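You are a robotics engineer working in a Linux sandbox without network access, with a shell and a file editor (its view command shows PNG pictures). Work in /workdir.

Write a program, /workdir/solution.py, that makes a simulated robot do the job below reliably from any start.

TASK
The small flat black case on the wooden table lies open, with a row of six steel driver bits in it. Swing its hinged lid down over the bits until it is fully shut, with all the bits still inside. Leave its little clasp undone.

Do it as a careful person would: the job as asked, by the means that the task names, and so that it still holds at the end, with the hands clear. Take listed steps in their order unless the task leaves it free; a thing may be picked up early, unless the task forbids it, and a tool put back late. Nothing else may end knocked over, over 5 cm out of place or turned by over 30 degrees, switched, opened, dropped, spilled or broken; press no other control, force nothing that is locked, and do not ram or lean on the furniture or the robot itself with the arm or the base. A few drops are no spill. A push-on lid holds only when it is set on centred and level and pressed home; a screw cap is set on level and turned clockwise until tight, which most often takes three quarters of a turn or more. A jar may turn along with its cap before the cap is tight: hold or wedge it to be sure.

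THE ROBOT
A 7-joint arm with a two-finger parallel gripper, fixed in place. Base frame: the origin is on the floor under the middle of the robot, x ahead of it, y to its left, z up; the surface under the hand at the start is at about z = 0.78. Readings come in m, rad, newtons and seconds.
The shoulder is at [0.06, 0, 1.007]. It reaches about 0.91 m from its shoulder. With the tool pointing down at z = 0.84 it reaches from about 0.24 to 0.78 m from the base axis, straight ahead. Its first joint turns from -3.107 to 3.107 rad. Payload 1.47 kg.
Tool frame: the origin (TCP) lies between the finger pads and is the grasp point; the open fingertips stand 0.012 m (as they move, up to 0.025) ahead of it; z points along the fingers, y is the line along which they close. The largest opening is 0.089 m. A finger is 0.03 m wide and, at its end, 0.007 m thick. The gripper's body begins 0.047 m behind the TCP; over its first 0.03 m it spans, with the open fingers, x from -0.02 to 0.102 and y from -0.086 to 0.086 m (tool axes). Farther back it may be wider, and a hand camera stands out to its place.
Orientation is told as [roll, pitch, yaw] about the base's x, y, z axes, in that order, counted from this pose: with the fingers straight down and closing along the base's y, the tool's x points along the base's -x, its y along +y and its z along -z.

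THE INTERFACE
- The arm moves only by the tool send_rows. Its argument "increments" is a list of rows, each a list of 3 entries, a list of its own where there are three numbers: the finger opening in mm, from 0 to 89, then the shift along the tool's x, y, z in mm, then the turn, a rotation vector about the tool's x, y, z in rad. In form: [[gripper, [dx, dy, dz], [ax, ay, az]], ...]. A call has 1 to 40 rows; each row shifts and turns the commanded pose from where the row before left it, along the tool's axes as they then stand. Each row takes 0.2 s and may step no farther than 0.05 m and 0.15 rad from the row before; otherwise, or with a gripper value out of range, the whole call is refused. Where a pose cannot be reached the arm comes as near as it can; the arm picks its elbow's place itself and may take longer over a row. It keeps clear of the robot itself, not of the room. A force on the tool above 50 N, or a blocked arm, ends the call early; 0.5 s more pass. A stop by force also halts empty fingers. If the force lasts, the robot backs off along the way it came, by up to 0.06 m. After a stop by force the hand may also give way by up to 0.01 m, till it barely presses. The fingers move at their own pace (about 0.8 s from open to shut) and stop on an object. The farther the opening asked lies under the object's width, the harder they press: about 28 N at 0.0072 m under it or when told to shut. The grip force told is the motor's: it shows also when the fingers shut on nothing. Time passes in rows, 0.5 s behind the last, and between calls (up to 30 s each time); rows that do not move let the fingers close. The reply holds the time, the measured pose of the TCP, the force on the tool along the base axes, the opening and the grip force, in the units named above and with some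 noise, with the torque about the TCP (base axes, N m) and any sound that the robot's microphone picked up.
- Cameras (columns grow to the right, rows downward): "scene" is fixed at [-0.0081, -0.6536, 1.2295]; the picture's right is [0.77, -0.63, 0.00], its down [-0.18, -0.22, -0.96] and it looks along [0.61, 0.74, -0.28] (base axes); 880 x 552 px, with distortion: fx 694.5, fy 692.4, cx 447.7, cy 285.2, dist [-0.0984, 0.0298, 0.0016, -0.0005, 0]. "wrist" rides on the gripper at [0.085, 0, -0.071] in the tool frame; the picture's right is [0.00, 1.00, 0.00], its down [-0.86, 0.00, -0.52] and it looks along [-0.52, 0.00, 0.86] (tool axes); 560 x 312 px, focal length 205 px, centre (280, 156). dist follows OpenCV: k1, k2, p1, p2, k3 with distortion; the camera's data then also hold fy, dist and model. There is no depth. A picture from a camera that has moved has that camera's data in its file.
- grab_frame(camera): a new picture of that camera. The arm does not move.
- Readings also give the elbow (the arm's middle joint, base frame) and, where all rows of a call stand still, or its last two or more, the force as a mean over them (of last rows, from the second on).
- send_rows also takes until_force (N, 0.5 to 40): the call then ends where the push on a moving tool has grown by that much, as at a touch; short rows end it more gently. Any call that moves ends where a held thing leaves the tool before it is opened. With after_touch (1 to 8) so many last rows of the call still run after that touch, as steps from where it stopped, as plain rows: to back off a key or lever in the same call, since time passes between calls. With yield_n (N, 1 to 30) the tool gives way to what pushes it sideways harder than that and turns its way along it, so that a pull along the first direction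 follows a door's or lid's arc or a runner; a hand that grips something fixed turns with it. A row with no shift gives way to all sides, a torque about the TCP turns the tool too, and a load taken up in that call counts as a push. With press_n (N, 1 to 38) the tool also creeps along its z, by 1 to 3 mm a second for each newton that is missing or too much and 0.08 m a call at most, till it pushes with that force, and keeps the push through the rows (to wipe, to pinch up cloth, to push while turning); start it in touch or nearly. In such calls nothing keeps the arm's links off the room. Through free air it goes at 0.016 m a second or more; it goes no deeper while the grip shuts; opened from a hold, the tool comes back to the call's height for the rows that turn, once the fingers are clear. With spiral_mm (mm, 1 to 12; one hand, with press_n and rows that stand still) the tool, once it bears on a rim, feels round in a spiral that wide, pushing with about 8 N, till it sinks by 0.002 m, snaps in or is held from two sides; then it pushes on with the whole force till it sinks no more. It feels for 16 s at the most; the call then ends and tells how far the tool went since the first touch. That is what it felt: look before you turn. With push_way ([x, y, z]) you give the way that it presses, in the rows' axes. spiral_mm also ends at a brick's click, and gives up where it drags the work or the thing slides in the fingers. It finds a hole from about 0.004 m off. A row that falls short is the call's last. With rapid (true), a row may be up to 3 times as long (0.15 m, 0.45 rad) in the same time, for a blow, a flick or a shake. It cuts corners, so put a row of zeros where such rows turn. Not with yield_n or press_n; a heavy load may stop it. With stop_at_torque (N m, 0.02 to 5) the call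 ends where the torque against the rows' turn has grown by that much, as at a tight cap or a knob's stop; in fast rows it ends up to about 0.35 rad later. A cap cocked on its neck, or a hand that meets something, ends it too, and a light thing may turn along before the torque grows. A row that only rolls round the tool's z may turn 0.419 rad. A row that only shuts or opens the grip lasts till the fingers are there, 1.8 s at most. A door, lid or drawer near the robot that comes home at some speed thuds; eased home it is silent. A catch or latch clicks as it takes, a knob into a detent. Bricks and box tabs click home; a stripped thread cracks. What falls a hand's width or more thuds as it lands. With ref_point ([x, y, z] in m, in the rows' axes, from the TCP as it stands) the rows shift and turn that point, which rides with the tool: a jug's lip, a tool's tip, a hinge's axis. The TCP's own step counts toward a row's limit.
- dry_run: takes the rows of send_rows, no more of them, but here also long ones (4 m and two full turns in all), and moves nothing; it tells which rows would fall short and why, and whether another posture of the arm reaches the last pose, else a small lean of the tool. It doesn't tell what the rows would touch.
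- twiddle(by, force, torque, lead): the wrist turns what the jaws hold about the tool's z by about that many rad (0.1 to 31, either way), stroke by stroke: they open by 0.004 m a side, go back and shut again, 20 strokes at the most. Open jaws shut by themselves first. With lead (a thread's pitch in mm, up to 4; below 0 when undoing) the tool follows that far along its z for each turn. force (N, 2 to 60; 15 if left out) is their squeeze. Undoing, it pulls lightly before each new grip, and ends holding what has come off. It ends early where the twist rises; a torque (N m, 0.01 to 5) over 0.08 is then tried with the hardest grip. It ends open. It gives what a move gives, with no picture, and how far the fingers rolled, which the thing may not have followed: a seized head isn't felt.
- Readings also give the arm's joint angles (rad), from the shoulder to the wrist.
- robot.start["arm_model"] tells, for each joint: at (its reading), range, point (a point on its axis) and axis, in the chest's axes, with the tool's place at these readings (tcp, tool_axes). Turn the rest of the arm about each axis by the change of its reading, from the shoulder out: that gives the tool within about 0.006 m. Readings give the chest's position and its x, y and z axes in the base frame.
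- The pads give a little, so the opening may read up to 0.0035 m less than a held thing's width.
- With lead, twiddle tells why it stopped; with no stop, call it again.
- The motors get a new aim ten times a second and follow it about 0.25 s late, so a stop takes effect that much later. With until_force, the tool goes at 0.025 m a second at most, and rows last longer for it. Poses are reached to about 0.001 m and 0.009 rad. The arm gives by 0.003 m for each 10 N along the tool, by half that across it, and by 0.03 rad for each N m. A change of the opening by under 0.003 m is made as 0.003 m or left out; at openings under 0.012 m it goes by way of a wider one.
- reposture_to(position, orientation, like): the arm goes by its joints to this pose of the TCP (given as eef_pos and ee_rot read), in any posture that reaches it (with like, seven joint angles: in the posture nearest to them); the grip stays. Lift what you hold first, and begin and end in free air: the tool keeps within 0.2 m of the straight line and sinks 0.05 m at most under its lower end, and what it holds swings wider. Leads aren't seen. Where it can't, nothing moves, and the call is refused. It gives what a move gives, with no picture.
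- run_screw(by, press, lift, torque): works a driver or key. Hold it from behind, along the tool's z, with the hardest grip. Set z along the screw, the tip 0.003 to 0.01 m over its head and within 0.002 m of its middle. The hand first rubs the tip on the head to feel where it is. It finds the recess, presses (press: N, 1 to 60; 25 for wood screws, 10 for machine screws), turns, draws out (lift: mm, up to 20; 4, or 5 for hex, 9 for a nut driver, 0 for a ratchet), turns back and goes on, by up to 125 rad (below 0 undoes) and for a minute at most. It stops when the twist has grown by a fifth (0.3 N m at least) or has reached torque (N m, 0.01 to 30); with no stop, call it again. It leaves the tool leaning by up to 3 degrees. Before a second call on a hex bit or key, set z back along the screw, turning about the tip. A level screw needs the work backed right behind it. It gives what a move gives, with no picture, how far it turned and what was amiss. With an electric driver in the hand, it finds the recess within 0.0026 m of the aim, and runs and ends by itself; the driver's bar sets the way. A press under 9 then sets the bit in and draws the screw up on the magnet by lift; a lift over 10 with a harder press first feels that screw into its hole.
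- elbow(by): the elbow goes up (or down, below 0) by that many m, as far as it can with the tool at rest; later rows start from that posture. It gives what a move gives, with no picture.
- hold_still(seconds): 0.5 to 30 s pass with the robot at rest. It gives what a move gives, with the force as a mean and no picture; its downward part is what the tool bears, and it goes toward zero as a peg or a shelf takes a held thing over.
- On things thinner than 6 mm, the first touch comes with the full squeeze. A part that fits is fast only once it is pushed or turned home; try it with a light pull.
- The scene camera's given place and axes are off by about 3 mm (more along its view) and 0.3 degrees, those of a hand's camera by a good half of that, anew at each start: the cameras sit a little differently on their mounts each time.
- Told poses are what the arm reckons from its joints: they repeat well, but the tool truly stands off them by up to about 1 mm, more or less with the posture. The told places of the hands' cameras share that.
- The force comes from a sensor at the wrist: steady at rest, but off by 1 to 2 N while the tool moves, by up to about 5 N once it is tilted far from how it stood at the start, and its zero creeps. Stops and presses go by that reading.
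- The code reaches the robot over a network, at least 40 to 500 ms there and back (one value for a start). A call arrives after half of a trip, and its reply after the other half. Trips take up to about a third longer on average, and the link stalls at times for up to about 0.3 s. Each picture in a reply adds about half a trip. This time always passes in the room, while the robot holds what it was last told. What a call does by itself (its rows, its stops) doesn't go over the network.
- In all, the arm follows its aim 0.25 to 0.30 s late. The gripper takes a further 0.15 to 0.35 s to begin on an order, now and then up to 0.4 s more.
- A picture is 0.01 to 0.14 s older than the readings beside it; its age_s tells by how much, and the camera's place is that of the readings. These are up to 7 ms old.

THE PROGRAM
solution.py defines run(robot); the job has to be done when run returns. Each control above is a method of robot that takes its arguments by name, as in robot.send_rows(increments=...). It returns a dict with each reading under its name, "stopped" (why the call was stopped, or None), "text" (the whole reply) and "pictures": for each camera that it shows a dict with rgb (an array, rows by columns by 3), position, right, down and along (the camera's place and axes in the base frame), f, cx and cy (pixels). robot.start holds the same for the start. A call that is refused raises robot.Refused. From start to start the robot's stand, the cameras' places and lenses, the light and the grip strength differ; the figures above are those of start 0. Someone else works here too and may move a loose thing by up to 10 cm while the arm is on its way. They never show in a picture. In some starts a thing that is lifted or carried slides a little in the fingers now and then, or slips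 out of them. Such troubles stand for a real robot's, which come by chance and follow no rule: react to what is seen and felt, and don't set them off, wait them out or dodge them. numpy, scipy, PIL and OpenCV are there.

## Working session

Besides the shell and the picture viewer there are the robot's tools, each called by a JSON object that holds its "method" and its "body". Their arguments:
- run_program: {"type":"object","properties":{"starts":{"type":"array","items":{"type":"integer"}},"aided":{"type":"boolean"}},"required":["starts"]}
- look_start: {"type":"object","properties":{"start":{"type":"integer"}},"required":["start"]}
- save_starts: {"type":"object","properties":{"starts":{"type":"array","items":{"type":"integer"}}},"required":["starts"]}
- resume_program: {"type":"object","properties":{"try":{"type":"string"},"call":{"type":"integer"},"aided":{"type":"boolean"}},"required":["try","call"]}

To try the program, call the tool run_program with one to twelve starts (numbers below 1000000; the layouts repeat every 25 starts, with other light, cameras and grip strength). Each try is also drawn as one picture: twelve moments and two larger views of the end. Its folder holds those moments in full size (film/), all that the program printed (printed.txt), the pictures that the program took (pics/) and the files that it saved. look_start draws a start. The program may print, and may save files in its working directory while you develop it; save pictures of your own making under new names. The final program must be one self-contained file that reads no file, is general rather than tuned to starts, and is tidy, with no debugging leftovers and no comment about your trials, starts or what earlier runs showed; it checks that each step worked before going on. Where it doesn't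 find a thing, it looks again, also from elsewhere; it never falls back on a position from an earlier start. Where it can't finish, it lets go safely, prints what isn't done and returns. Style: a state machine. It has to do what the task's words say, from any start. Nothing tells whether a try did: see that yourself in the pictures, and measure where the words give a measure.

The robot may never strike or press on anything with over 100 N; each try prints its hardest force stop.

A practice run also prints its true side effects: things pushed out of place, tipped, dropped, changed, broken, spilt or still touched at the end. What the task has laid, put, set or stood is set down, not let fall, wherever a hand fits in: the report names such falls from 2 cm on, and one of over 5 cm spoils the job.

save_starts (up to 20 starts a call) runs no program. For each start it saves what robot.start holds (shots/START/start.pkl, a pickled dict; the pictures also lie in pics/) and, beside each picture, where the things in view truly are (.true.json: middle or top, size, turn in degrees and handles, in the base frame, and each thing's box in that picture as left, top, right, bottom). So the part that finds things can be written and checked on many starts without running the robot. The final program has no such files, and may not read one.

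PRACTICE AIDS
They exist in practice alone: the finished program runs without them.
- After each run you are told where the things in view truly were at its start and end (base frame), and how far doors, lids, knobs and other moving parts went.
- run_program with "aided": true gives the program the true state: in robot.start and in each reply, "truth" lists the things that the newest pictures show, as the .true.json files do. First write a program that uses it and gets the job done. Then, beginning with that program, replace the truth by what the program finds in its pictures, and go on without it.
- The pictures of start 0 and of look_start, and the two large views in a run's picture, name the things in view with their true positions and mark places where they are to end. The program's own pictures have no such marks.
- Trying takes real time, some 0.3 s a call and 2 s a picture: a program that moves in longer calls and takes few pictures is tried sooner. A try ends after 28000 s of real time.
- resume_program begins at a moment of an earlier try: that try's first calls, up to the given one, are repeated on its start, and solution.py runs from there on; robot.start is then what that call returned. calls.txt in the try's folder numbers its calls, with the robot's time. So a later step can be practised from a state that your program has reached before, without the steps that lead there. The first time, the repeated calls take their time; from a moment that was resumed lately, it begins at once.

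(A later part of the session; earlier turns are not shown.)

View /workdir/pics/sv_S0.png

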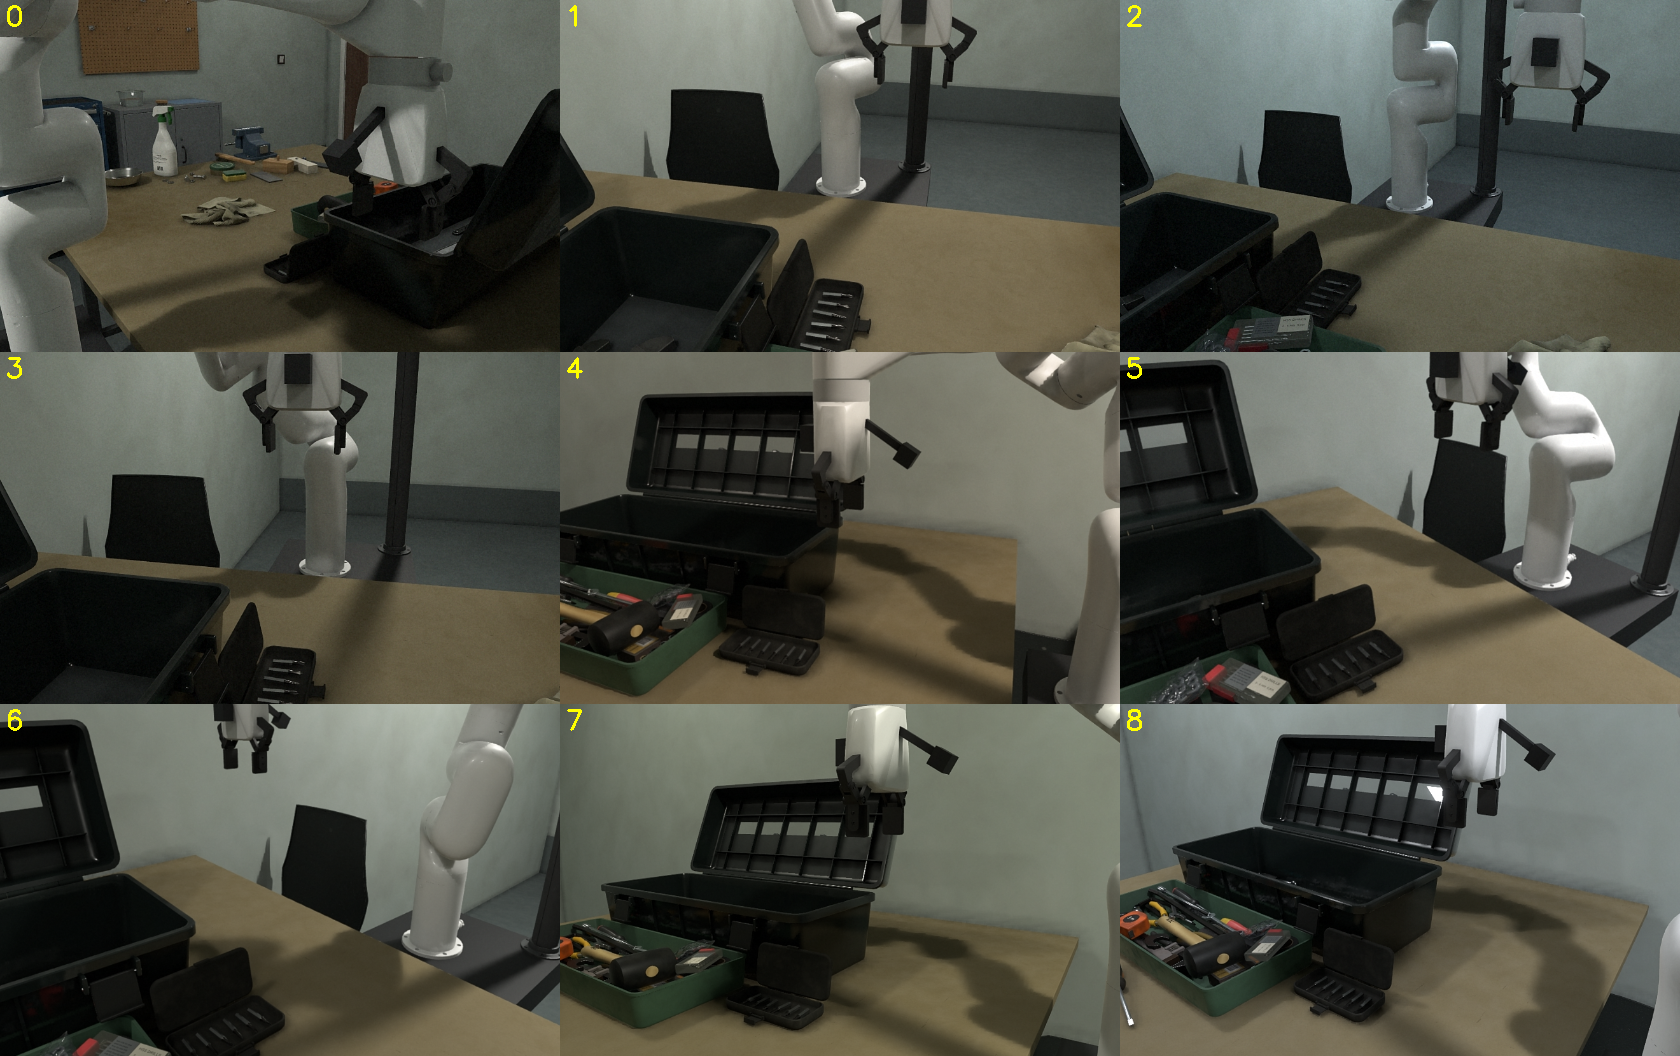

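View /workdir/pics/sv_W0.png

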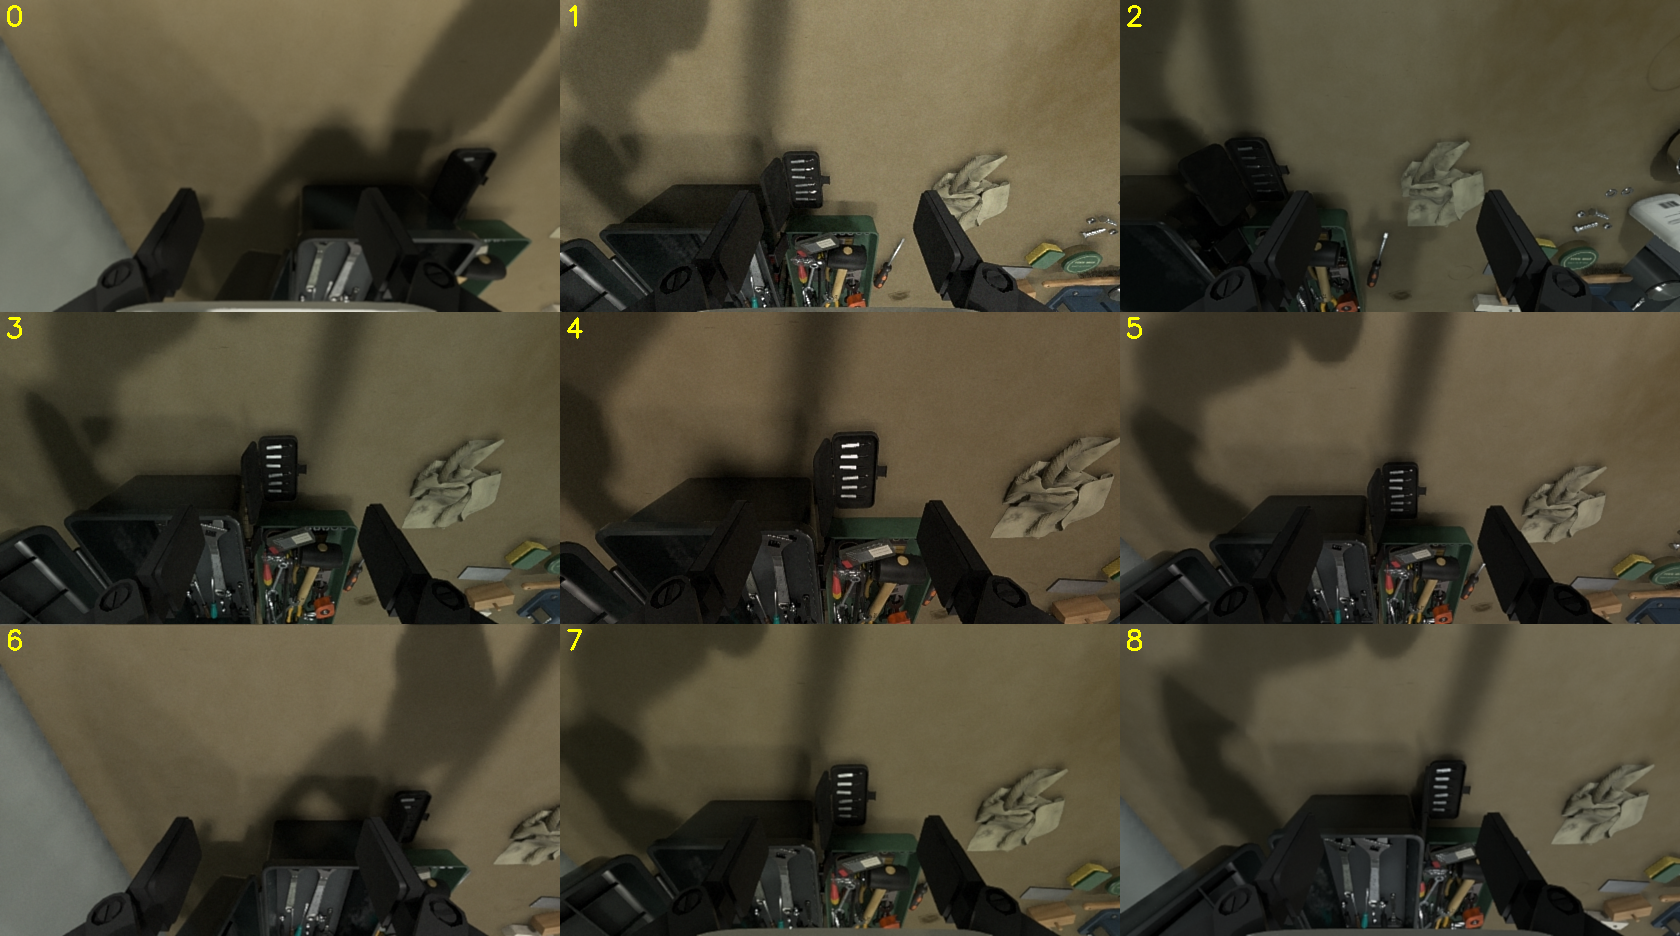

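View /workdir/pics/sv_S1.png

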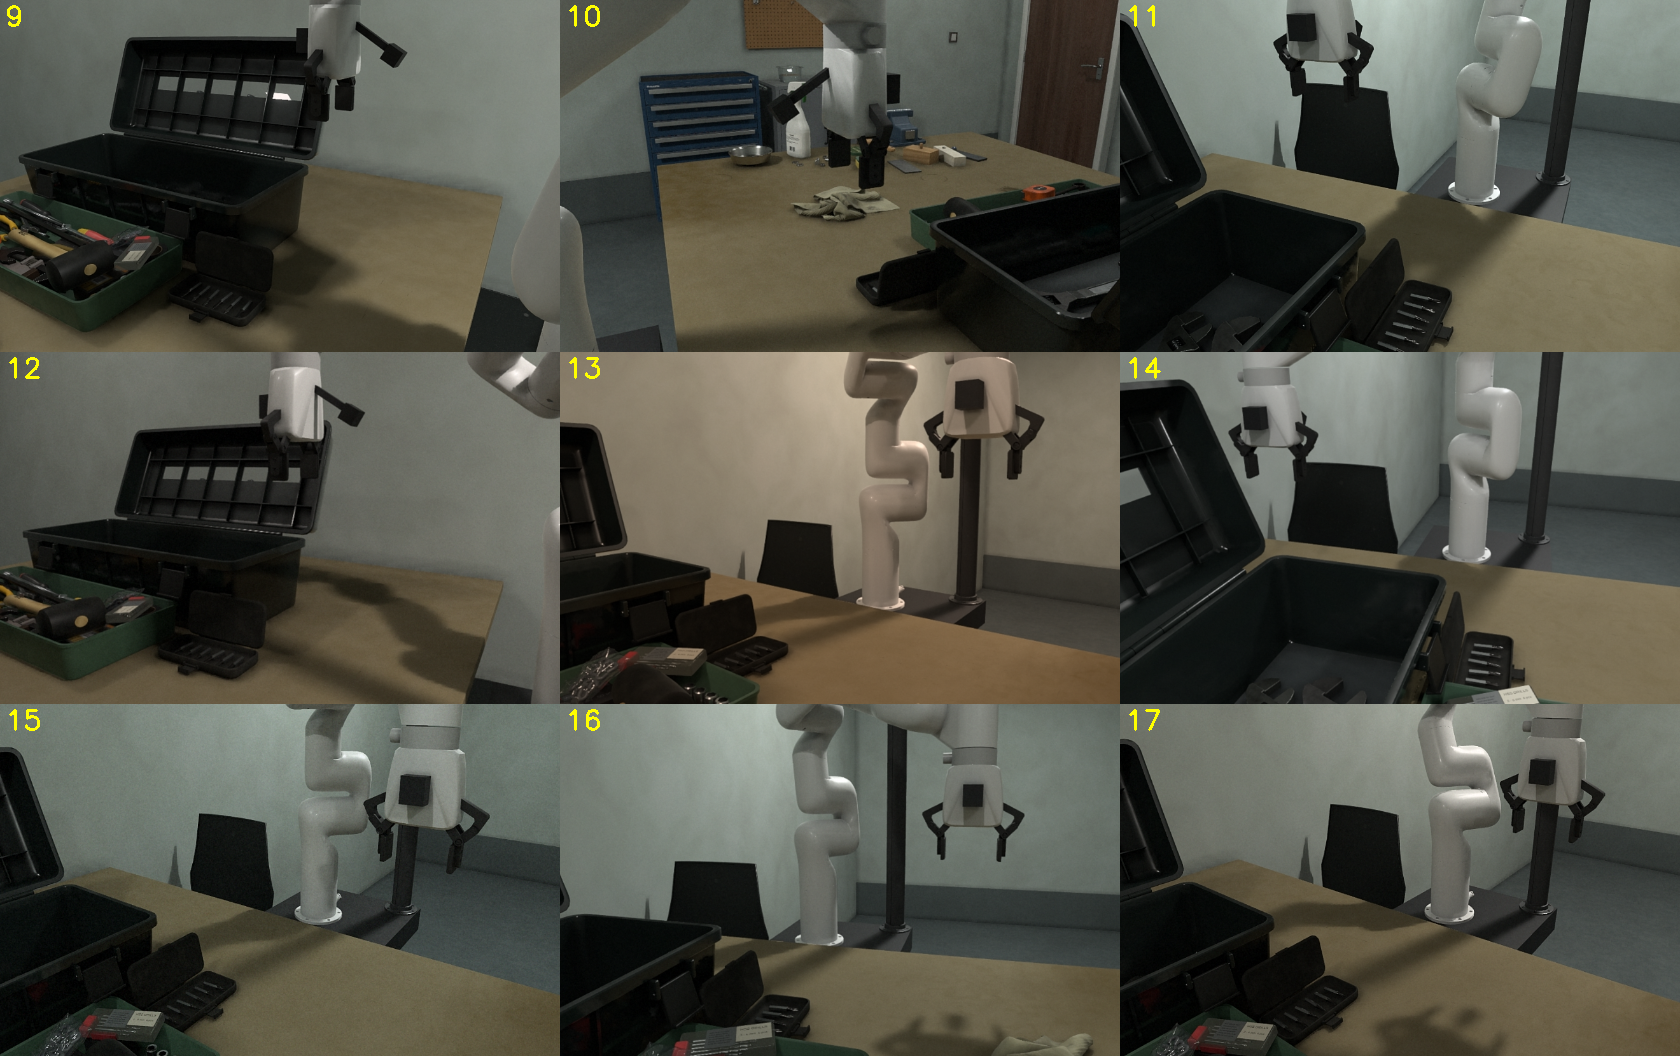

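```bash
cd /workdir; cat > common.py <<'E'
import numpy as np, pickle
from scipy.spatial.transform import Rotation as Rot
R0=np.diag([-1.,1.,-1.])
def rpy(r,p,y): return Rot.from_euler('xyz',[r,p,y]).as_matrix()@R0
class Arm:
    def __init__(s,robot):
        s.r=robot; s.take(robot.start); s.grip=89; s.n=0
    def take(s,rep):
        s.last=rep; s.p=np.array(rep['eef_pos']); s.R=rpy(*rep['ee_rot']); s.f=np.array(rep['contact_force'])
        return rep
    def rows(s,path,step=0.04,turn=0.12):
        p,R=s.p,s.R; rows=[]
        for q,Q in path:
            q=np.array(q,float)
            rv=Rot.from_matrix(R.T@Q).as_rotvec()
            n=max(1,int(np.ceil(max(np.linalg.norm(q-p)/step,np.linalg.norm(rv)/turn))))
            d=(q-p)/n; dR=Rot.from_rotvec(rv/n).as_matrix()
            for i in range(n):
                rows.append([s.grip,(1000*R.T@d).tolist(),(rv/n).tolist()]); R=R@dR
            p=q
        return rows
    def go(s,path,step=0.04,turn=0.12,still=0,**kw):
        rows=s.rows(path,step,turn)+[[s.grip,[0,0,0],[0,0,0]]]*still
        for i in range(0,len(rows),40):
            rep=s.take(s.r.send_rows(increments=rows[i:i+40],**kw))
            if rep['stopped']: print('STOP',rep['stopped']); break
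        return rep
    def snap(s,cam,name):
        rep=s.r.grab_frame(camera=cam)
        pickle.dump(rep,open(f'{name}.pkl','wb')); return rep
E
cat common.py > solution.py; cat >> solution.py <<'E'
def run(robot):
    a=Arm(robot)
    lid=[t for t in robot.start['truth'] if t['name']=='bit case lid'][0]
    pv=np.array(lid['pivot'])
    views=[((-0.12,0.04,0.25),(0,0,0)),((-0.03,0.06,0.18),(0,0,0)),((-0.03,0.08,0.12),(0,0,0)),((-0.10,0.04,0.07),(0,0,0)),((-0.14,0.0,0.05),(0,-0.4,0)),((-0.14,-0.06,0.06),(0,0,0)),((-0.04,0.12,0.10),(0,0,-1.57))]
    for i,(d,o) in enumerate(views):
        path=[(pv+d,rpy(*o))]
        if i==6: path=[(pv+(-0.14,0.1,0.2),rpy(0,0,-0.8))]+path
        rep=a.go(path)
        print(rep['text'], list(rep.keys()), list(rep['pictures'].keys()))
        print('want',pv+d)
        rep=a.snap('wrist',f'v{i}')
        if i==2:
            print(rep['text'])
            for t in rep['truth']: print(t)
E
```

```text
(no output)
```

{"method": "run_program", "body": {"starts": [4], "aided": true}}

```text
start 4: the program ran to its end; ended at 16 s after 14 calls; force stops 0; side effects: none; picture: runs/004_start4/film.png
truly, at the start (base frame, m): bit case lid middle [0.573, 0.054, 0.836], turned to 100.0 degrees (shut 0.0, open 100.0); star driver bit middle [0.517, 0.105, 0.787], turned 96.0 degrees; cross driver bit middle [0.539, 0.104, 0.787], turned 92.0 degrees; flat driver bit middle [0.561, 0.102, 0.787], turned 88.0 degrees; ribbed bit case middle [0.572, 0.106, 0.789], turned 92.0 degrees; star driver bit middle [0.583, 0.107, 0.787], turned 96.0 degrees; bit case clasp middle [0.571, 0.154, 0.786], turned to 85.0 degrees (shut 0.0, open 85.0); chair-end toolbox latch middle [0.695, 0.055, 0.873], turned to 165.0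 degrees (shut 0.0, open 165.0); cross driver bit middle [0.605, 0.106, 0.787], turned 92.0 degrees; flat driver bit middle [0.627, 0.104, 0.787], turned 88.0 degrees; drill box middle [0.722, 0.128, 0.846], turned 117.0 degrees; 8 mm chrome socket middle [0.711, 0.171, 0.807], turned 92.0 degrees; cloth tape roll middle [0.728, 0.097, 0.809], turned 90.0 degrees; 9 mm chrome socket middle [0.711, 0.192, 0.807], turned 92.0 degrees; 10 mm chrome socket middle [0.71, 0.213, 0.807], turned 92.0 degrees; large adjustable wrench jaw middle [0.716, -0.045, 0.796], slid to 0.032 (shut 0.0, open 0.044)
truly, at the end (base frame, m): bit case lid middle [0.573, 0.054, 0.836], turned to 100.0 degrees (shut 0.0, open 100.0); bit case clasp middle [0.571, 0.154, 0.786], turned to 85.0 degrees (shut 0.0, open 85.0); star driver bit middle [0.517, 0.105, 0.787], turned 96.0 degrees; cross driver bit middle [0.539, 0.104, 0.787], turned 92.0 degrees; flat driver bit middle [0.561, 0.102, 0.787], turned 88.0 degrees; ribbed bit case middle [0.572, 0.106, 0.789], turned 92.0 degrees; star driver bit middle [0.583, 0.107, 0.787], turned 96.0 degrees; cross driver bit middle [0.605, 0.106, 0.787], turned 92.0 degrees; flat driver bit middle [0.627, 0.104, 0.787], turned 88.0 degrees; 9 mm chrome socket middle [0.711, 0.192, 0.807], turned 92.0 degrees; 8 mm chrome socket middle [0.711, 0.171, 0.807], turned 92.0 degrees; 10 mm chrome socket middle [0.71, 0.213, 0.807], turned 92.0 degrees; 11 mm chrome socket middle [0.709, 0.234, 0.807], turned 92.0 degrees; drill box middle [0.722, 0.128, 0.846], turned 117.0 degrees; 12 mm chrome socket middle [0.708, 0.255, 0.807], turned 92.0 degrees; chair-end toolbox latch middle [0.695, 0.055, 0.873], turned to 165.0 degrees (shut 0.0, open 165.0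)
truly, parts that move: bit case lid turns from 0 (shut) to 100 (open) degrees: 100 at the start, 100 to 100 on the way, 100 at the end; bit case clasp turns from 0 (shut) to 85 (open) degrees: 85 at the start, 85 to 85 on the way, 85 at the end; chair-end toolbox latch turns from 0 (shut) to 165 (open) degrees: 165 at the start, 165 to 165 on the way, 165 at the end; large adjustable wrench jaw slides from 0 (shut) to 44 (open) mm: 32 at the start, 32 to 32 on the way, 32 at the end
ints allow a turn about the tool's z of: [6.283, -0.873]
chest position: [0.0, 0.0001, 1.007]
chest axes: [[1.0, 0.0, 0.0], [0.0, 1.0, 0.0], [0.0, 0.0, 1.0]] ['stopped', 'text', 'clock', 'eef_pos', 'ee_rot', 'contact_force', 'torque', 'grip_width', 'gripper_force', 'joint angles', 'elbow', "joints allow a turn about the tool's z of", 'chest position', 'chest axes', 'truth', 'pictures'] []
want [0.473 0.106 0.868]
clock: 9.2
eef_pos: [0.4327, 0.0658, 0.8481]
ee_rot: [0.0, -0.401, 0.0]
contact_force: [0.4, 0.0, 0.1]
torque: [0.01, 0.05, 0.0]
grip_width: 0.0887
gripper_force: 0.0
joint angles: [1.155, -0.487, -1.11, 2.765, -1.229, 0.463, -2.04]
elbow: [0.0561, -0.125, 1.277]
joints allow a turn about the tool's z of: [6.283, -1.047]
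chest position: [0.0, 0.0001, 1.007]
chest axes: [[1.0, 0.0, 0.0], [0.0, 1.0, 0.0], [0.0, 0.0, 1.0]] ['stopped', 'text', 'clock', 'eef_pos', 'ee_rot', 'contact_force', 'torque', 'grip_width', 'gripper_force', 'joint angles', 'elbow', "joints allow a turn about the tool's z of", 'chest position', 'chest axes', 'truth', 'pictures'] []
want [0.433 0.066 0.848]
clock: 11.4
eef_pos: [0.4338, 0.0059, 0.8574]
ee_rot: [0.002, -0.002, -0.003]
contact_force: [0.0, 0.0, -0.2]
torque: [-0.01, -0.01, -0.01]
grip_width: 0.0887
gripper_force: 0.0
joint angles: [1.368, -0.592, -1.326, 2.499, -0.73, 0.944, -2.569]
elbow: [0.0789, -0.16, 1.257]
joints allow a turn about the tool's z of: [6.109, -0.698]
chest position: [0.0, 0.0001, 1.007]
chest axes: [[1.0, 0.0, 0.0], [0.0, 1.0, 0.0], [0.0, 0.0, 1.0]] ['stopped', 'text', 'clock', 'eef_pos', 'ee_rot', 'contact_force', 'torque', 'grip_width', 'gripper_force', 'joint angles', 'elbow', "joints allow a turn about the tool's z of", 'chest position', 'chest axes', 'truth', 'pictures'] []
want [0.433 0.006 0.858]
clock: 15.7
eef_pos: [0.5329, 0.1869, 0.8983]
ee_rot: [-0.003, -0.004, -1.572]
contact_force: [0.3, 0.1, -0.3]
torque: [-0.01, 0.04, 0.0]
grip_width: 0.0887
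gripper_force: 0.0
joint angles: [1.3, 0.36, -1.007, 1.981, 0.358, 0.998, -1.449]
elbow: [0.137, 0.1129, 1.2708]
joints allow a turn about the tool's z of: [5.061, -1.745]
chest position: [0.0001, 0.0002, 1.007]
chest axes: [[1.0, 0.0, -0.0001], [0.0, 1.0, -0.0001], [0.0001, 0.0001, 1.0]] ['stopped', 'text', 'clock', 'eef_pos', 'ee_rot', 'contact_force', 'torque', 'grip_width', 'gripper_force', 'joint angles', 'elbow', "joints allow a turn about the tool's z of", 'chest position', 'chest axes', 'truth', 'pictures'] []
want [0.533 0.186 0.898]
```

```bash
cd /workdir; ls runs/004_start4 runs/004_start4/*/; grep "^{" runs/004_start4/printed.txt | grep -i bit; python3 -c "
import pickle,cv2,numpy as np,glob
L=[]
for i in range(1,7):
    f=glob.glob(f'runs/004_start4/**/v{i}.pkl',recursive=True)[0]
    im=pickle.load(open(f,'rb'))['pictures']['wrist']['rgb'][:,:,::-1]
    im=(255*(im/255.)**0.6).astype(np.uint8)
    L.append(cv2.resize(im,None,fx=1.6,fy=1.6,interpolation=cv2.INTER_CUBIC))
cv2.imwrite('pics/a.png',np.vstack([np.hstack(L[i:i+2]) for i in (0,2,4)]))
"
```

```text
runs/004_start4:
calls.txt
film
film.png
pics
printed.txt
solution.py
v0.pkl
v1.pkl
v2.pkl
v3.pkl
v4.pkl
v5.pkl
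v6.pkl

runs/004_start4/film/:
00_0s.png
01_0s.png
02_5s.png
03_5s.png
04_5s.png
05_5s.png
06_11s.png
07_11s.png
08_11s.png
09_11s.png
10_16s.png
11_16s.png

runs/004_start4/pics/:
000_scene.json
000_scene.png
000_wrist.json
000_wrist.png
002_wrist.json
002_wrist.png
004_wrist.json
004_wrist.png
006_wrist.json
006_wrist.png
009_wrist.json
009_wrist.png
011_wrist.json
011_wrist.png
014_wrist.json
014_wrist.png
016_wrist.json
016_wrist.png
{'name': 'bit case lid', 'centre': [0.573, 0.054, 0.836], 'handles': [[0.573, 0.049, 0.875]], 'moves': 'turns', 'axis': [1.0, 0.03, 0.0], 'pivot': [0.573, 0.066, 0.798], 'now': 100.0, 'shut_open': [0.0, 100.0]}
{'name': 'bit case clasp', 'centre': [0.571, 0.154, 0.786], 'handles': [[0.57, 0.162, 0.784]], 'moves': 'turns', 'axis': [-1.0, -0.03, 0.0], 'pivot': [0.571, 0.145, 0.788], 'now': 85.0, 'shut_open': [0.0, 85.0]}
{'name': 'cross driver bit', 'centre': [0.539, 0.104, 0.787], 'size': [0.05, 0.007, 0.006], 'yaw': 92.0, 'tilt': 0, 'foot_top_z': [0.784, 0.79]}
{'name': 'flat driver bit', 'centre': [0.561, 0.102, 0.787], 'size': [0.05, 0.007, 0.006], 'yaw': 88.0, 'tilt': 0, 'foot_top_z': [0.784, 0.79]}
{'name': 'star driver bit', 'centre': [0.517, 0.105, 0.787], 'size': [0.05, 0.007, 0.006], 'yaw': 96.0, 'tilt': 0, 'foot_top_z': [0.784, 0.79]}
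{'name': 'ribbed bit case', 'centre': [0.572, 0.106, 0.789], 'size': [0.082, 0.158, 0.018], 'yaw': 92.0, 'tilt': 0, 'foot_top_z': [0.78, 0.798]}
{'name': 'star driver bit', 'centre': [0.583, 0.107, 0.787], 'size': [0.05, 0.007, 0.006], 'yaw': 96.0, 'tilt': 0, 'foot_top_z': [0.784, 0.79]}
{'name': 'cross driver bit', 'centre': [0.605, 0.106, 0.787], 'size': [0.05, 0.007, 0.006], 'yaw': 92.0, 'tilt': 0, 'foot_top_z': [0.784, 0.79]}
{'name': 'flat driver bit', 'centre': [0.627, 0.104, 0.787], 'size': [0.05, 0.007, 0.006], 'yaw': 88.0, 'tilt': 0, 'foot_top_z': [0.784, 0.79]}
```

View /workdir/pics/a.png

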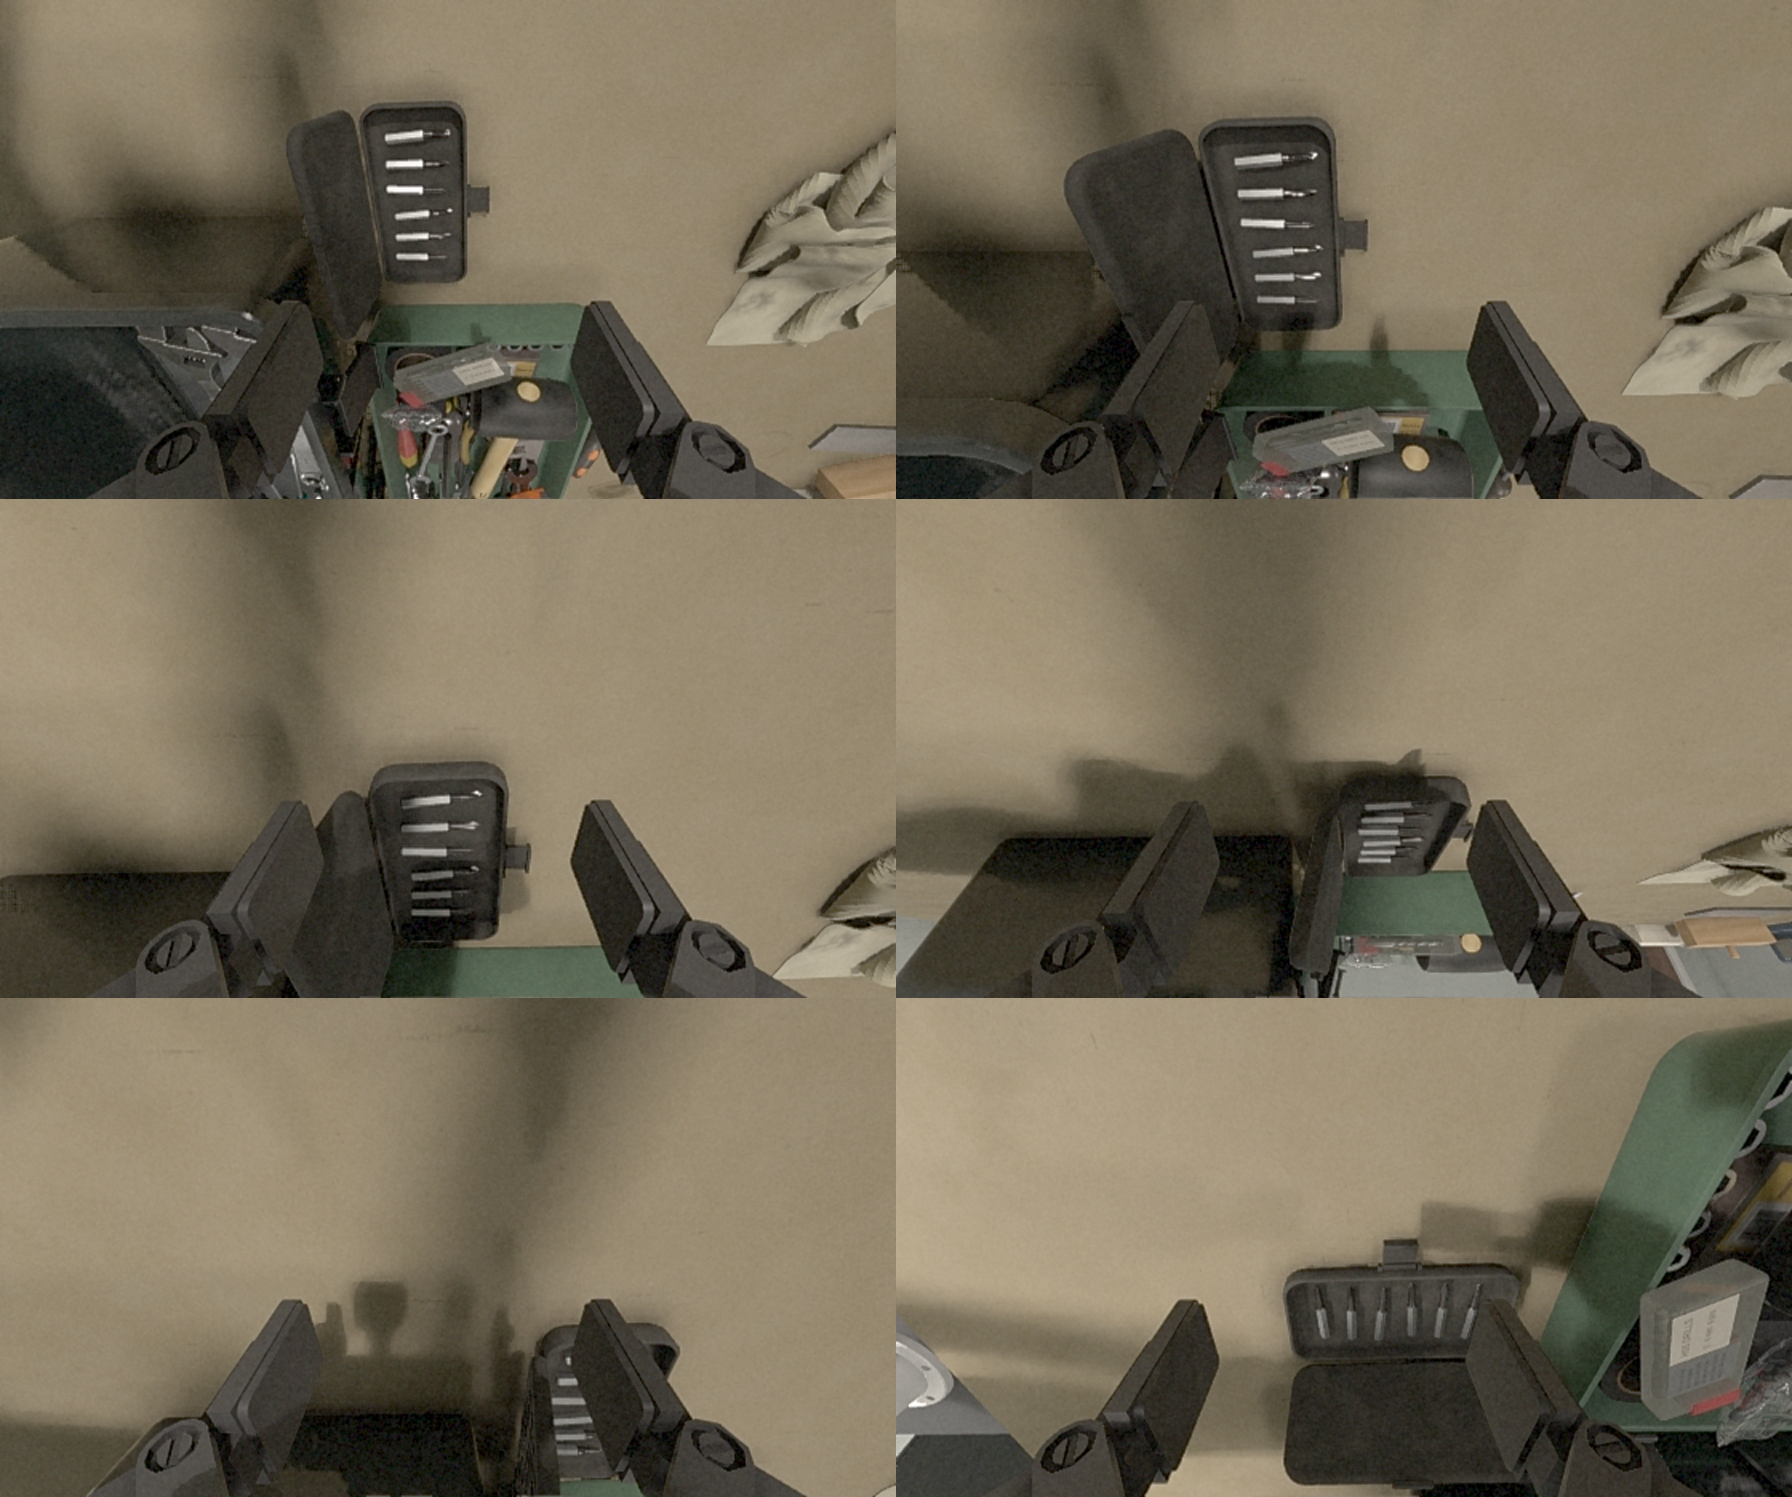

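View /workdir/runs/004_start4/film.png

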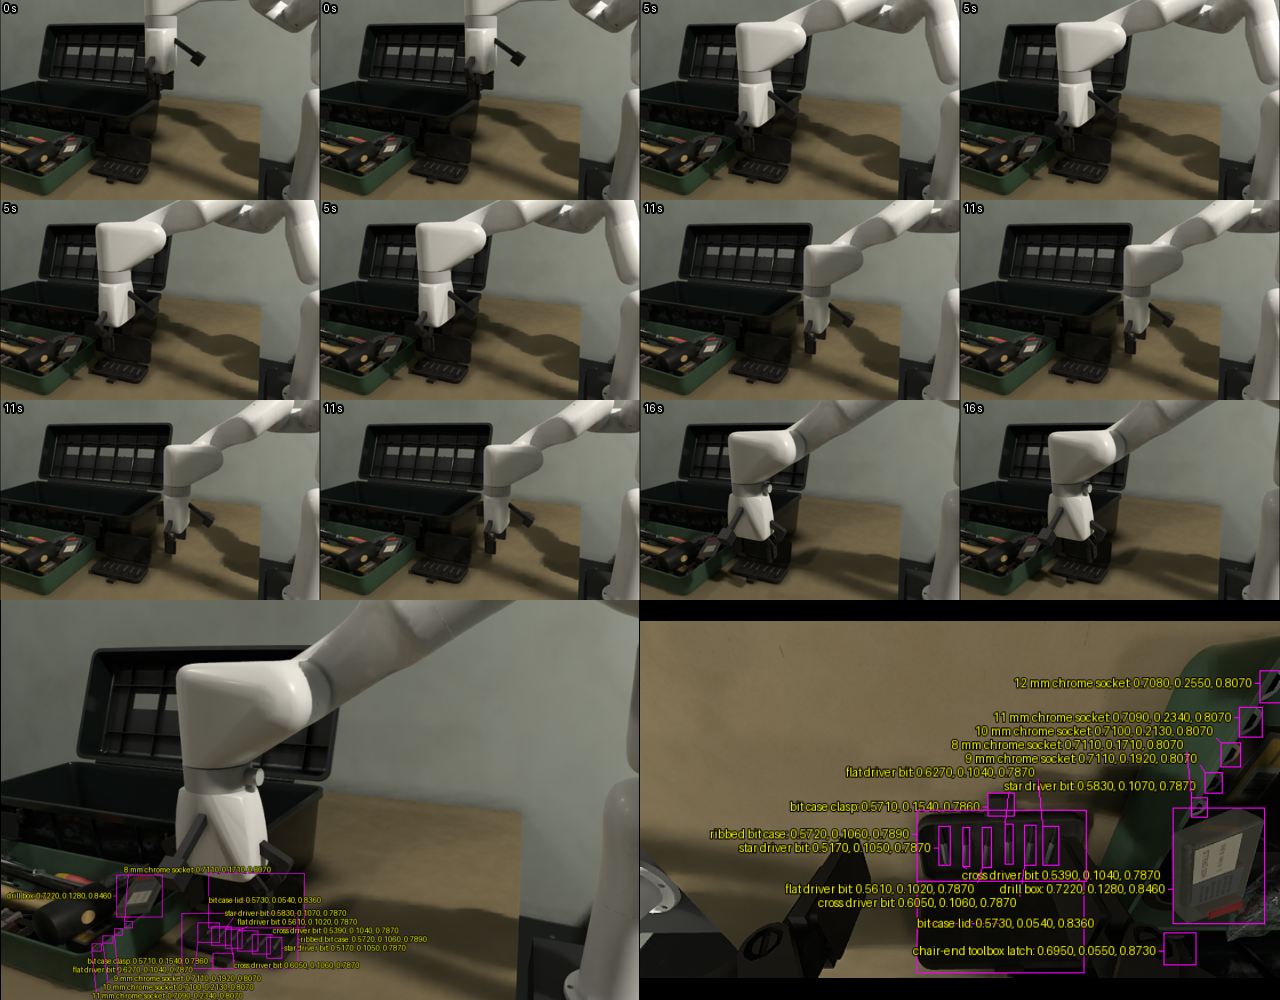

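```bash
cd /workdir; cat > tri.py <<'E'
import pickle,numpy as np
def ray(p,u,v):
    d=p['along']+p['right']*(u-p['cx'])/p['f']+p['down']*(v-p['cy'])/p['f']; return p['position'],d/np.linalg.norm(d)
def tri(L):
    A=np.zeros((3,3));b=np.zeros(3)
    for o,d in L:
        M=np.eye(3)-np.outer(d,d);A+=M;b+=M@o
    return np.linalg.solve(A,b)
P=[pickle.load(open(f'runs/004_start4/v{i}.pkl','rb'))['pictures']['wrist'] for i in range(7)]
for z in (0.90,0.91,0.92,0.93,0.94):
    out=[]
    for i,u,v in((1,200/1.6,308/1.6),(2,(960-896)/1.6,398/1.6),(1,268/1.6,325/1.6)):
        o,d=ray(P[i],u,v); out.append((o+d*(z-o[2])/d[2]).round(3))
    print(out)
E
python3 tri.py
cat common.py > solution.py; cat >> solution.py <<'E'
def run(robot):
    a=Arm(robot)
    lid=[t for t in robot.start['truth'] if t['name']=='bit case lid'][0]
    pv=np.array(lid['pivot']); yaw=0.03
    C=Rot.from_euler('z',yaw).as_matrix(); R=rpy(0,0,yaw)
    P=lambda u,v,w: pv+C@np.array([u,v,w+0.025])
    def log(tag,rep):
        f=rep['contact_force']; t=robot.grab_frame(camera='scene')['truth']
        d={x['name']:x for x in t}
        print(tag,(C.T@(a.p-pv)-[0,0,0.025]).round(4),f,rep['stopped'],d.get('bit case lid',{}).get('now'),d.get('bit case lid',{}).get('pivot'),d.get('bit case lid',{}).get('axis'),[l for l in rep['text'].split('\n') if 'sound' in l or 'heard' in l])
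    a.grip=0
    u=-0.04
    a.go([(P(u,-0.045,0.16),R)],still=2)
    rep=a.go([(P(u,-0.045,0.06),R)],until_force=5,still=3); log('behind',rep)
    a.snap('wrist','w0')
    for v,w in[(-0.035,0.06),(-0.025,0.06),(-0.015,0.06),(-0.005,0.06),(0.01,0.06),(0.025,0.06),(0.04,0.055),(0.05,0.045),(0.055,0.03),(0.055,0.02)]:
        rep=a.go([(P(u,v,w),R)],step=0.005,until_force=12,still=3); log('sw',rep)
    rep=a.go([(P(u,0.055,0.0),R)],step=0.002,until_force=8); log('press',rep); print(rep['text'])
    rep=a.take(robot.hold_still(seconds=0.6)); log('hold',rep)
    rep=a.go([(P(u,0.055,0.08),R)],still=3); log('up',rep)
    a.grip=89
    for i,(d,o) in enumerate([((-0.03,0.06,0.18),(0,0,0)),((-0.03,0.08,0.12),(0,0,0)),((-0.10,0.04,0.07),(0,0,0)),((-0.14,0.04,0.02),(0,-0.4,0))]):
        a.go([(pv+d,rpy(*o))]); a.snap('wrist',f'v{i}')
E
```

```text
[array([ 0.589, -0.021,  0.9  ]), array([ 0.588, -0.022,  0.9  ]), array([0.603, 0.015, 0.9  ])]
[array([ 0.58 , -0.011,  0.91 ]), array([ 0.574, -0.003,  0.91 ]), array([0.593, 0.023, 0.91 ])]
[array([ 0.571, -0.001,  0.92 ]), array([0.559, 0.016, 0.92 ]), array([0.583, 0.03 , 0.92 ])]
[array([0.563, 0.009, 0.93 ]), array([0.544, 0.035, 0.93 ]), array([0.574, 0.038, 0.93 ])]
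[array([0.554, 0.019, 0.94 ]), array([0.529, 0.054, 0.94 ]), array([0.564, 0.045, 0.94 ])]
```

{"method": "run_program", "body": {"starts": [4], "aided": true}}

```text
start 4: the program ran to its end; ended at 52 s after 38 calls; force stops 0; side effects: none; picture: runs/005_start4/film.png
truly, at the start (base frame, m): bit case lid middle [0.573, 0.054, 0.836], turned to 100.0 degrees (shut 0.0, open 100.0); star driver bit middle [0.517, 0.105, 0.787], turned 96.0 degrees; cross driver bit middle [0.539, 0.104, 0.787], turned 92.0 degrees; flat driver bit middle [0.561, 0.102, 0.787], turned 88.0 degrees; ribbed bit case middle [0.572, 0.106, 0.789], turned 92.0 degrees; star driver bit middle [0.583, 0.107, 0.787], turned 96.0 degrees; bit case clasp middle [0.571, 0.154, 0.786], turned to 85.0 degrees (shut 0.0, open 85.0); chair-end toolbox latch middle [0.695, 0.055, 0.873], turned to 165.0 degrees (shut 0.0, open 165.0); cross driver bit middle [0.605, 0.106, 0.787], turned 92.0 degrees; flat driver bit middle [0.627, 0.104, 0.787], turned 88.0 degrees; drill box middle [0.722, 0.128, 0.846], turned 117.0 degrees; 8 mm chrome socket middle [0.711, 0.171, 0.807], turned 92.0 degrees; cloth tape roll middle [0.728, 0.097, 0.809], turned 90.0 degrees; 9 mm chrome socket middle [0.711, 0.192, 0.807], turned 92.0 degrees; 10 mm chrome socket middle [0.71, 0.213, 0.807], turned 92.0 degrees; large adjustable wrench jaw middle [0.716, -0.045, 0.796], slid to 0.032 (shut 0.0, open 0.044)
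truly, at the end (base frame, m): bit case lid middle [0.573, 0.105, 0.803], turned to -0.0 degrees (shut 0.0, open 100.0); cross driver bit middle [0.54, 0.104, 0.787], turned 91.0 degrees; ribbed bit case middle [0.573, 0.107, 0.789], turned 91.0 degrees; bit case clasp middle [0.571, 0.154, 0.786], turned to 85.0 degrees (shut 0.0, open 85.0); chair-end toolbox latch middle [0.695, 0.055, 0.873], turned to 165.0 degrees (shut 0.0, open 165.0); 8 mm chrome socket middle [0.711, 0.171, 0.807], turned 92.0 degrees; 9 mm chrome socket middle [0.711, 0.192, 0.807], turned 92.0 degrees; drill box middle [0.722, 0.128, 0.846], turned 117.0 degrees; cloth tape roll middle [0.728, 0.097, 0.809], turned 90.0 degrees; 10 mm chrome socket middle [0.71, 0.213, 0.807], turned 92.0 degrees; 11 mm chrome socket middle [0.709, 0.234, 0.807], turned 92.0 degrees; rivet box middle [0.763, 0.179, 0.797], turned 85.0 degrees; cable clip bag middle [0.797, 0.09, 0.841], turned 179.0 degrees; screw box middle [0.803, 0.096, 0.802], turned -180.0 degrees; rubber mallet middle [0.907, 0.187, 0.828], turned 173.0 degrees; rag middle [0.621, 0.494, 0.793], its own corners [[0.597, 0.432, 0.781], [0.498, 0.535, 0.794], [0.596, 0.515, 0.805], [0.755, 0.425, 0.781]], 27% lying open
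truly, parts that move: bit case lid turns from 0 (shut) to 100 (open) degrees: 100 at the start, -0 to 100 on the way, -0 at the end; bit case clasp turns from 0 (shut) to 85 (open) degrees: 85 at the start, 85 to 85 on the way, 85 at the end; chair-end toolbox latch turns from 0 (shut) to 165 (open) degrees: 165 at the start, 165 to 165 on the way, 165 at the end; large adjustable wrench jaw slides from 0 (shut) to 44 (open) mm: 32 at the start, 32 to 32 on the way, 32 at the end; large adjustable wrench worm turns from 0 (shut) to 2555 (open) degrees: 1858.1 at the start, 1858.1 to 1858.1 on the way, 1858.1 at the end; medium adjustable wrench jaw slides from 0 (shut) to 35 (open) mm: 20.8 at the start, 20.8 to 20.8 on the way, 20.8 at the end; hook jaw slides from 0 (shut) to 36 (open) mm: 20 at the start, 20 to 20 on the way, 20 at the end
behind [-0.0404 -0.0437  0.0598] [0.2, -0.1, -0.2] None 100.0 [0.573, 0.066, 0.798] [1.0, 0.03, 0.0] []
sw [-0.0396 -0.0354  0.0606] [0.2, 0.2, 0.0] None 98.6 [0.573, 0.066, 0.798] [1.0, 0.03, 0.0] []
sw [-0.0405 -0.0249  0.0596] [-0.1, 0.0, -0.2] None 90.8 [0.573, 0.066, 0.798] [1.0, 0.03, 0.0] []
sw [-0.0402 -0.0146  0.0596] [0.2, -0.2, 0.0] None 82.6 [0.573, 0.066, 0.798] [1.0, 0.03, 0.0] []
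sw [-0.0399 -0.0052  0.0604] [0.2, -0.2, -0.2] None 74.7 [0.573, 0.066, 0.798] [1.0, 0.03, 0.0] []
sw [-0.04    0.0099  0.0602] [0.1, -0.2, -0.1] None 62.8 [0.573, 0.066, 0.798] [1.0, 0.03, 0.0] []
sw [-0.0398  0.0247  0.0601] [0.1, 0.1, -0.1] None 53.1 [0.573, 0.066, 0.798] [1.0, 0.03, 0.0] []
sw [-0.0399  0.0401  0.0541] [0.1, 0.0, 0.0] None 41.6 [0.573, 0.066, 0.798] [1.0, 0.03, 0.0] []
sw [-0.0403  0.0497  0.0451] [0.2, 0.0, -0.3] None -0.0 [0.573, 0.066, 0.798] [1.0, 0.03, 0.0] ['heard: thud']
sw [-0.0398  0.0556  0.0304] [0.2, 0.2, -0.1] None -0.0 [0.573, 0.066, 0.798] [1.0, 0.03, 0.0] []
sw [-0.04    0.0548  0.0202] [0.3, 0.1, -0.1] None -0.0 [0.573, 0.066, 0.798] [1.0, 0.03, 0.0] []
STOP stopped in row 9: the force on the tool changed by as much as was asked; the commanded pose now lies on the row's line, as far along as the tool got
press [-0.0398  0.055   0.0096] [-0.3, -0.4, 1.4] stopped in row 9: the force on the tool changed by as much as was asked; the commanded pose now lies on the row's line, as far along as the tool got -0.0 [0.574, 0.066, 0.798] [1.0, 0.03, 0.0] []
clock: 37.9
eef_pos: [0.5316, 0.1198, 0.8326]
ee_rot: [0.005, 0.003, 0.026]
contact_force: [-0.3, -0.4, 1.4]
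torque: [0.0, 0.04, -0.01]
grip_width: 0.0
gripper_force: 21.1
joint angles: [2.22, -0.724, -1.845, 2.093, -0.843, 1.012, -2.34]
elbow: [0.2239, -0.133, 1.217]
joints allow a turn about the tool's z of: [5.76, -0.873]
chest position: [0.0, 0.0001, 1.007]
chest axes: [[1.0, 0.0, 0.0], [0.0, 1.0, 0.0], [0.0, 0.0, 1.0]]
stopped in row 9: the force on the tool changed by as much as was asked; the commanded pose now lies on the row's line, as far along as the tool got
hold [-0.0404  0.0549  0.0097] [0.2, 0.1, 0.1] None -0.0 [0.574, 0.066, 0.798] [1.0, 0.03, 0.0] []
up [-0.0399  0.0548  0.0799] [0.3, 0.0, -0.1] None -0.0 [0.574, 0.066, 0.798] [1.0, 0.03, 0.0] []
```

```bash
cd /workdir; cat common.py > solution.py; cat >> solution.py <<'E'
def run(robot):
    a=Arm(robot)
    lid=[t for t in robot.start['truth'] if t['name']=='bit case lid'][0]
    pv=np.array(lid['pivot']); yaw=0.03
    C=Rot.from_euler('z',yaw).as_matrix()
    gap=0.030; u=-0.045; L=0.080
    def pose(Q,phi):
        phi=np.radians(phi)
        d=np.array([-np.sin(phi),-np.cos(phi)]); n=np.array([np.cos(phi),-np.sin(phi)])
        t=np.array(Q)-gap/2*n-0.0246*d
        return pv+C@np.array([u,*t]), rpy(-phi,0,yaw)
    def arc(th):
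        phi=np.interp(th,[30,90],[35,0]); dep=np.interp(th,[10,40],[0.008,0.015]); sl=np.interp(th,[60,100],[0,0.010])
        p=np.radians(phi);t=np.radians(th)
        return pose(L*np.array([np.cos(t),np.sin(t)])+dep*np.array([-np.sin(p),-np.cos(p)])+sl*np.array([np.cos(p),-np.sin(p)]),phi)
    def log(tag,rep):
        f=rep['contact_force']; t=robot.grab_frame(camera='scene')['truth']
        d={x['name']:x for x in t}
        print(tag,f,rep['stopped'],d.get('bit case lid',{}).get('now'),d.get('bit case lid',{}).get('pivot'),rep.get('heard'),[l for l in rep['text'].split('\n') if 'heard' in l])
    a.grip=30
    p,R=arc(100)
    a.go([(p+[0,0,0.04],R)],still=2); a.snap('wrist','w0')
    rep=a.go([(p,R)],until_force=5,still=1); log('astride',rep); a.snap('wrist','w1')
    for th in (80,60,45,35,25,15,10):
        rep=a.go([arc(th+3),arc(th)],step=0.005,until_force=8,still=1); log(th,rep)
    a.snap('wrist','w2')
    for Q in[(0.076,0.006),(0.078,0.0055),(0.080,0.0055),(0.082,0.0055),(0.084,0.0055),(0.088,0.0055)]:
        rep=a.go([pose(Q,35)],step=0.001,until_force=8,still=1); log(Q,rep)
    print(rep['text'])
    a.go([(a.p+[0,0.01,0.05],a.R)])
E
```

```text
(no output)
```

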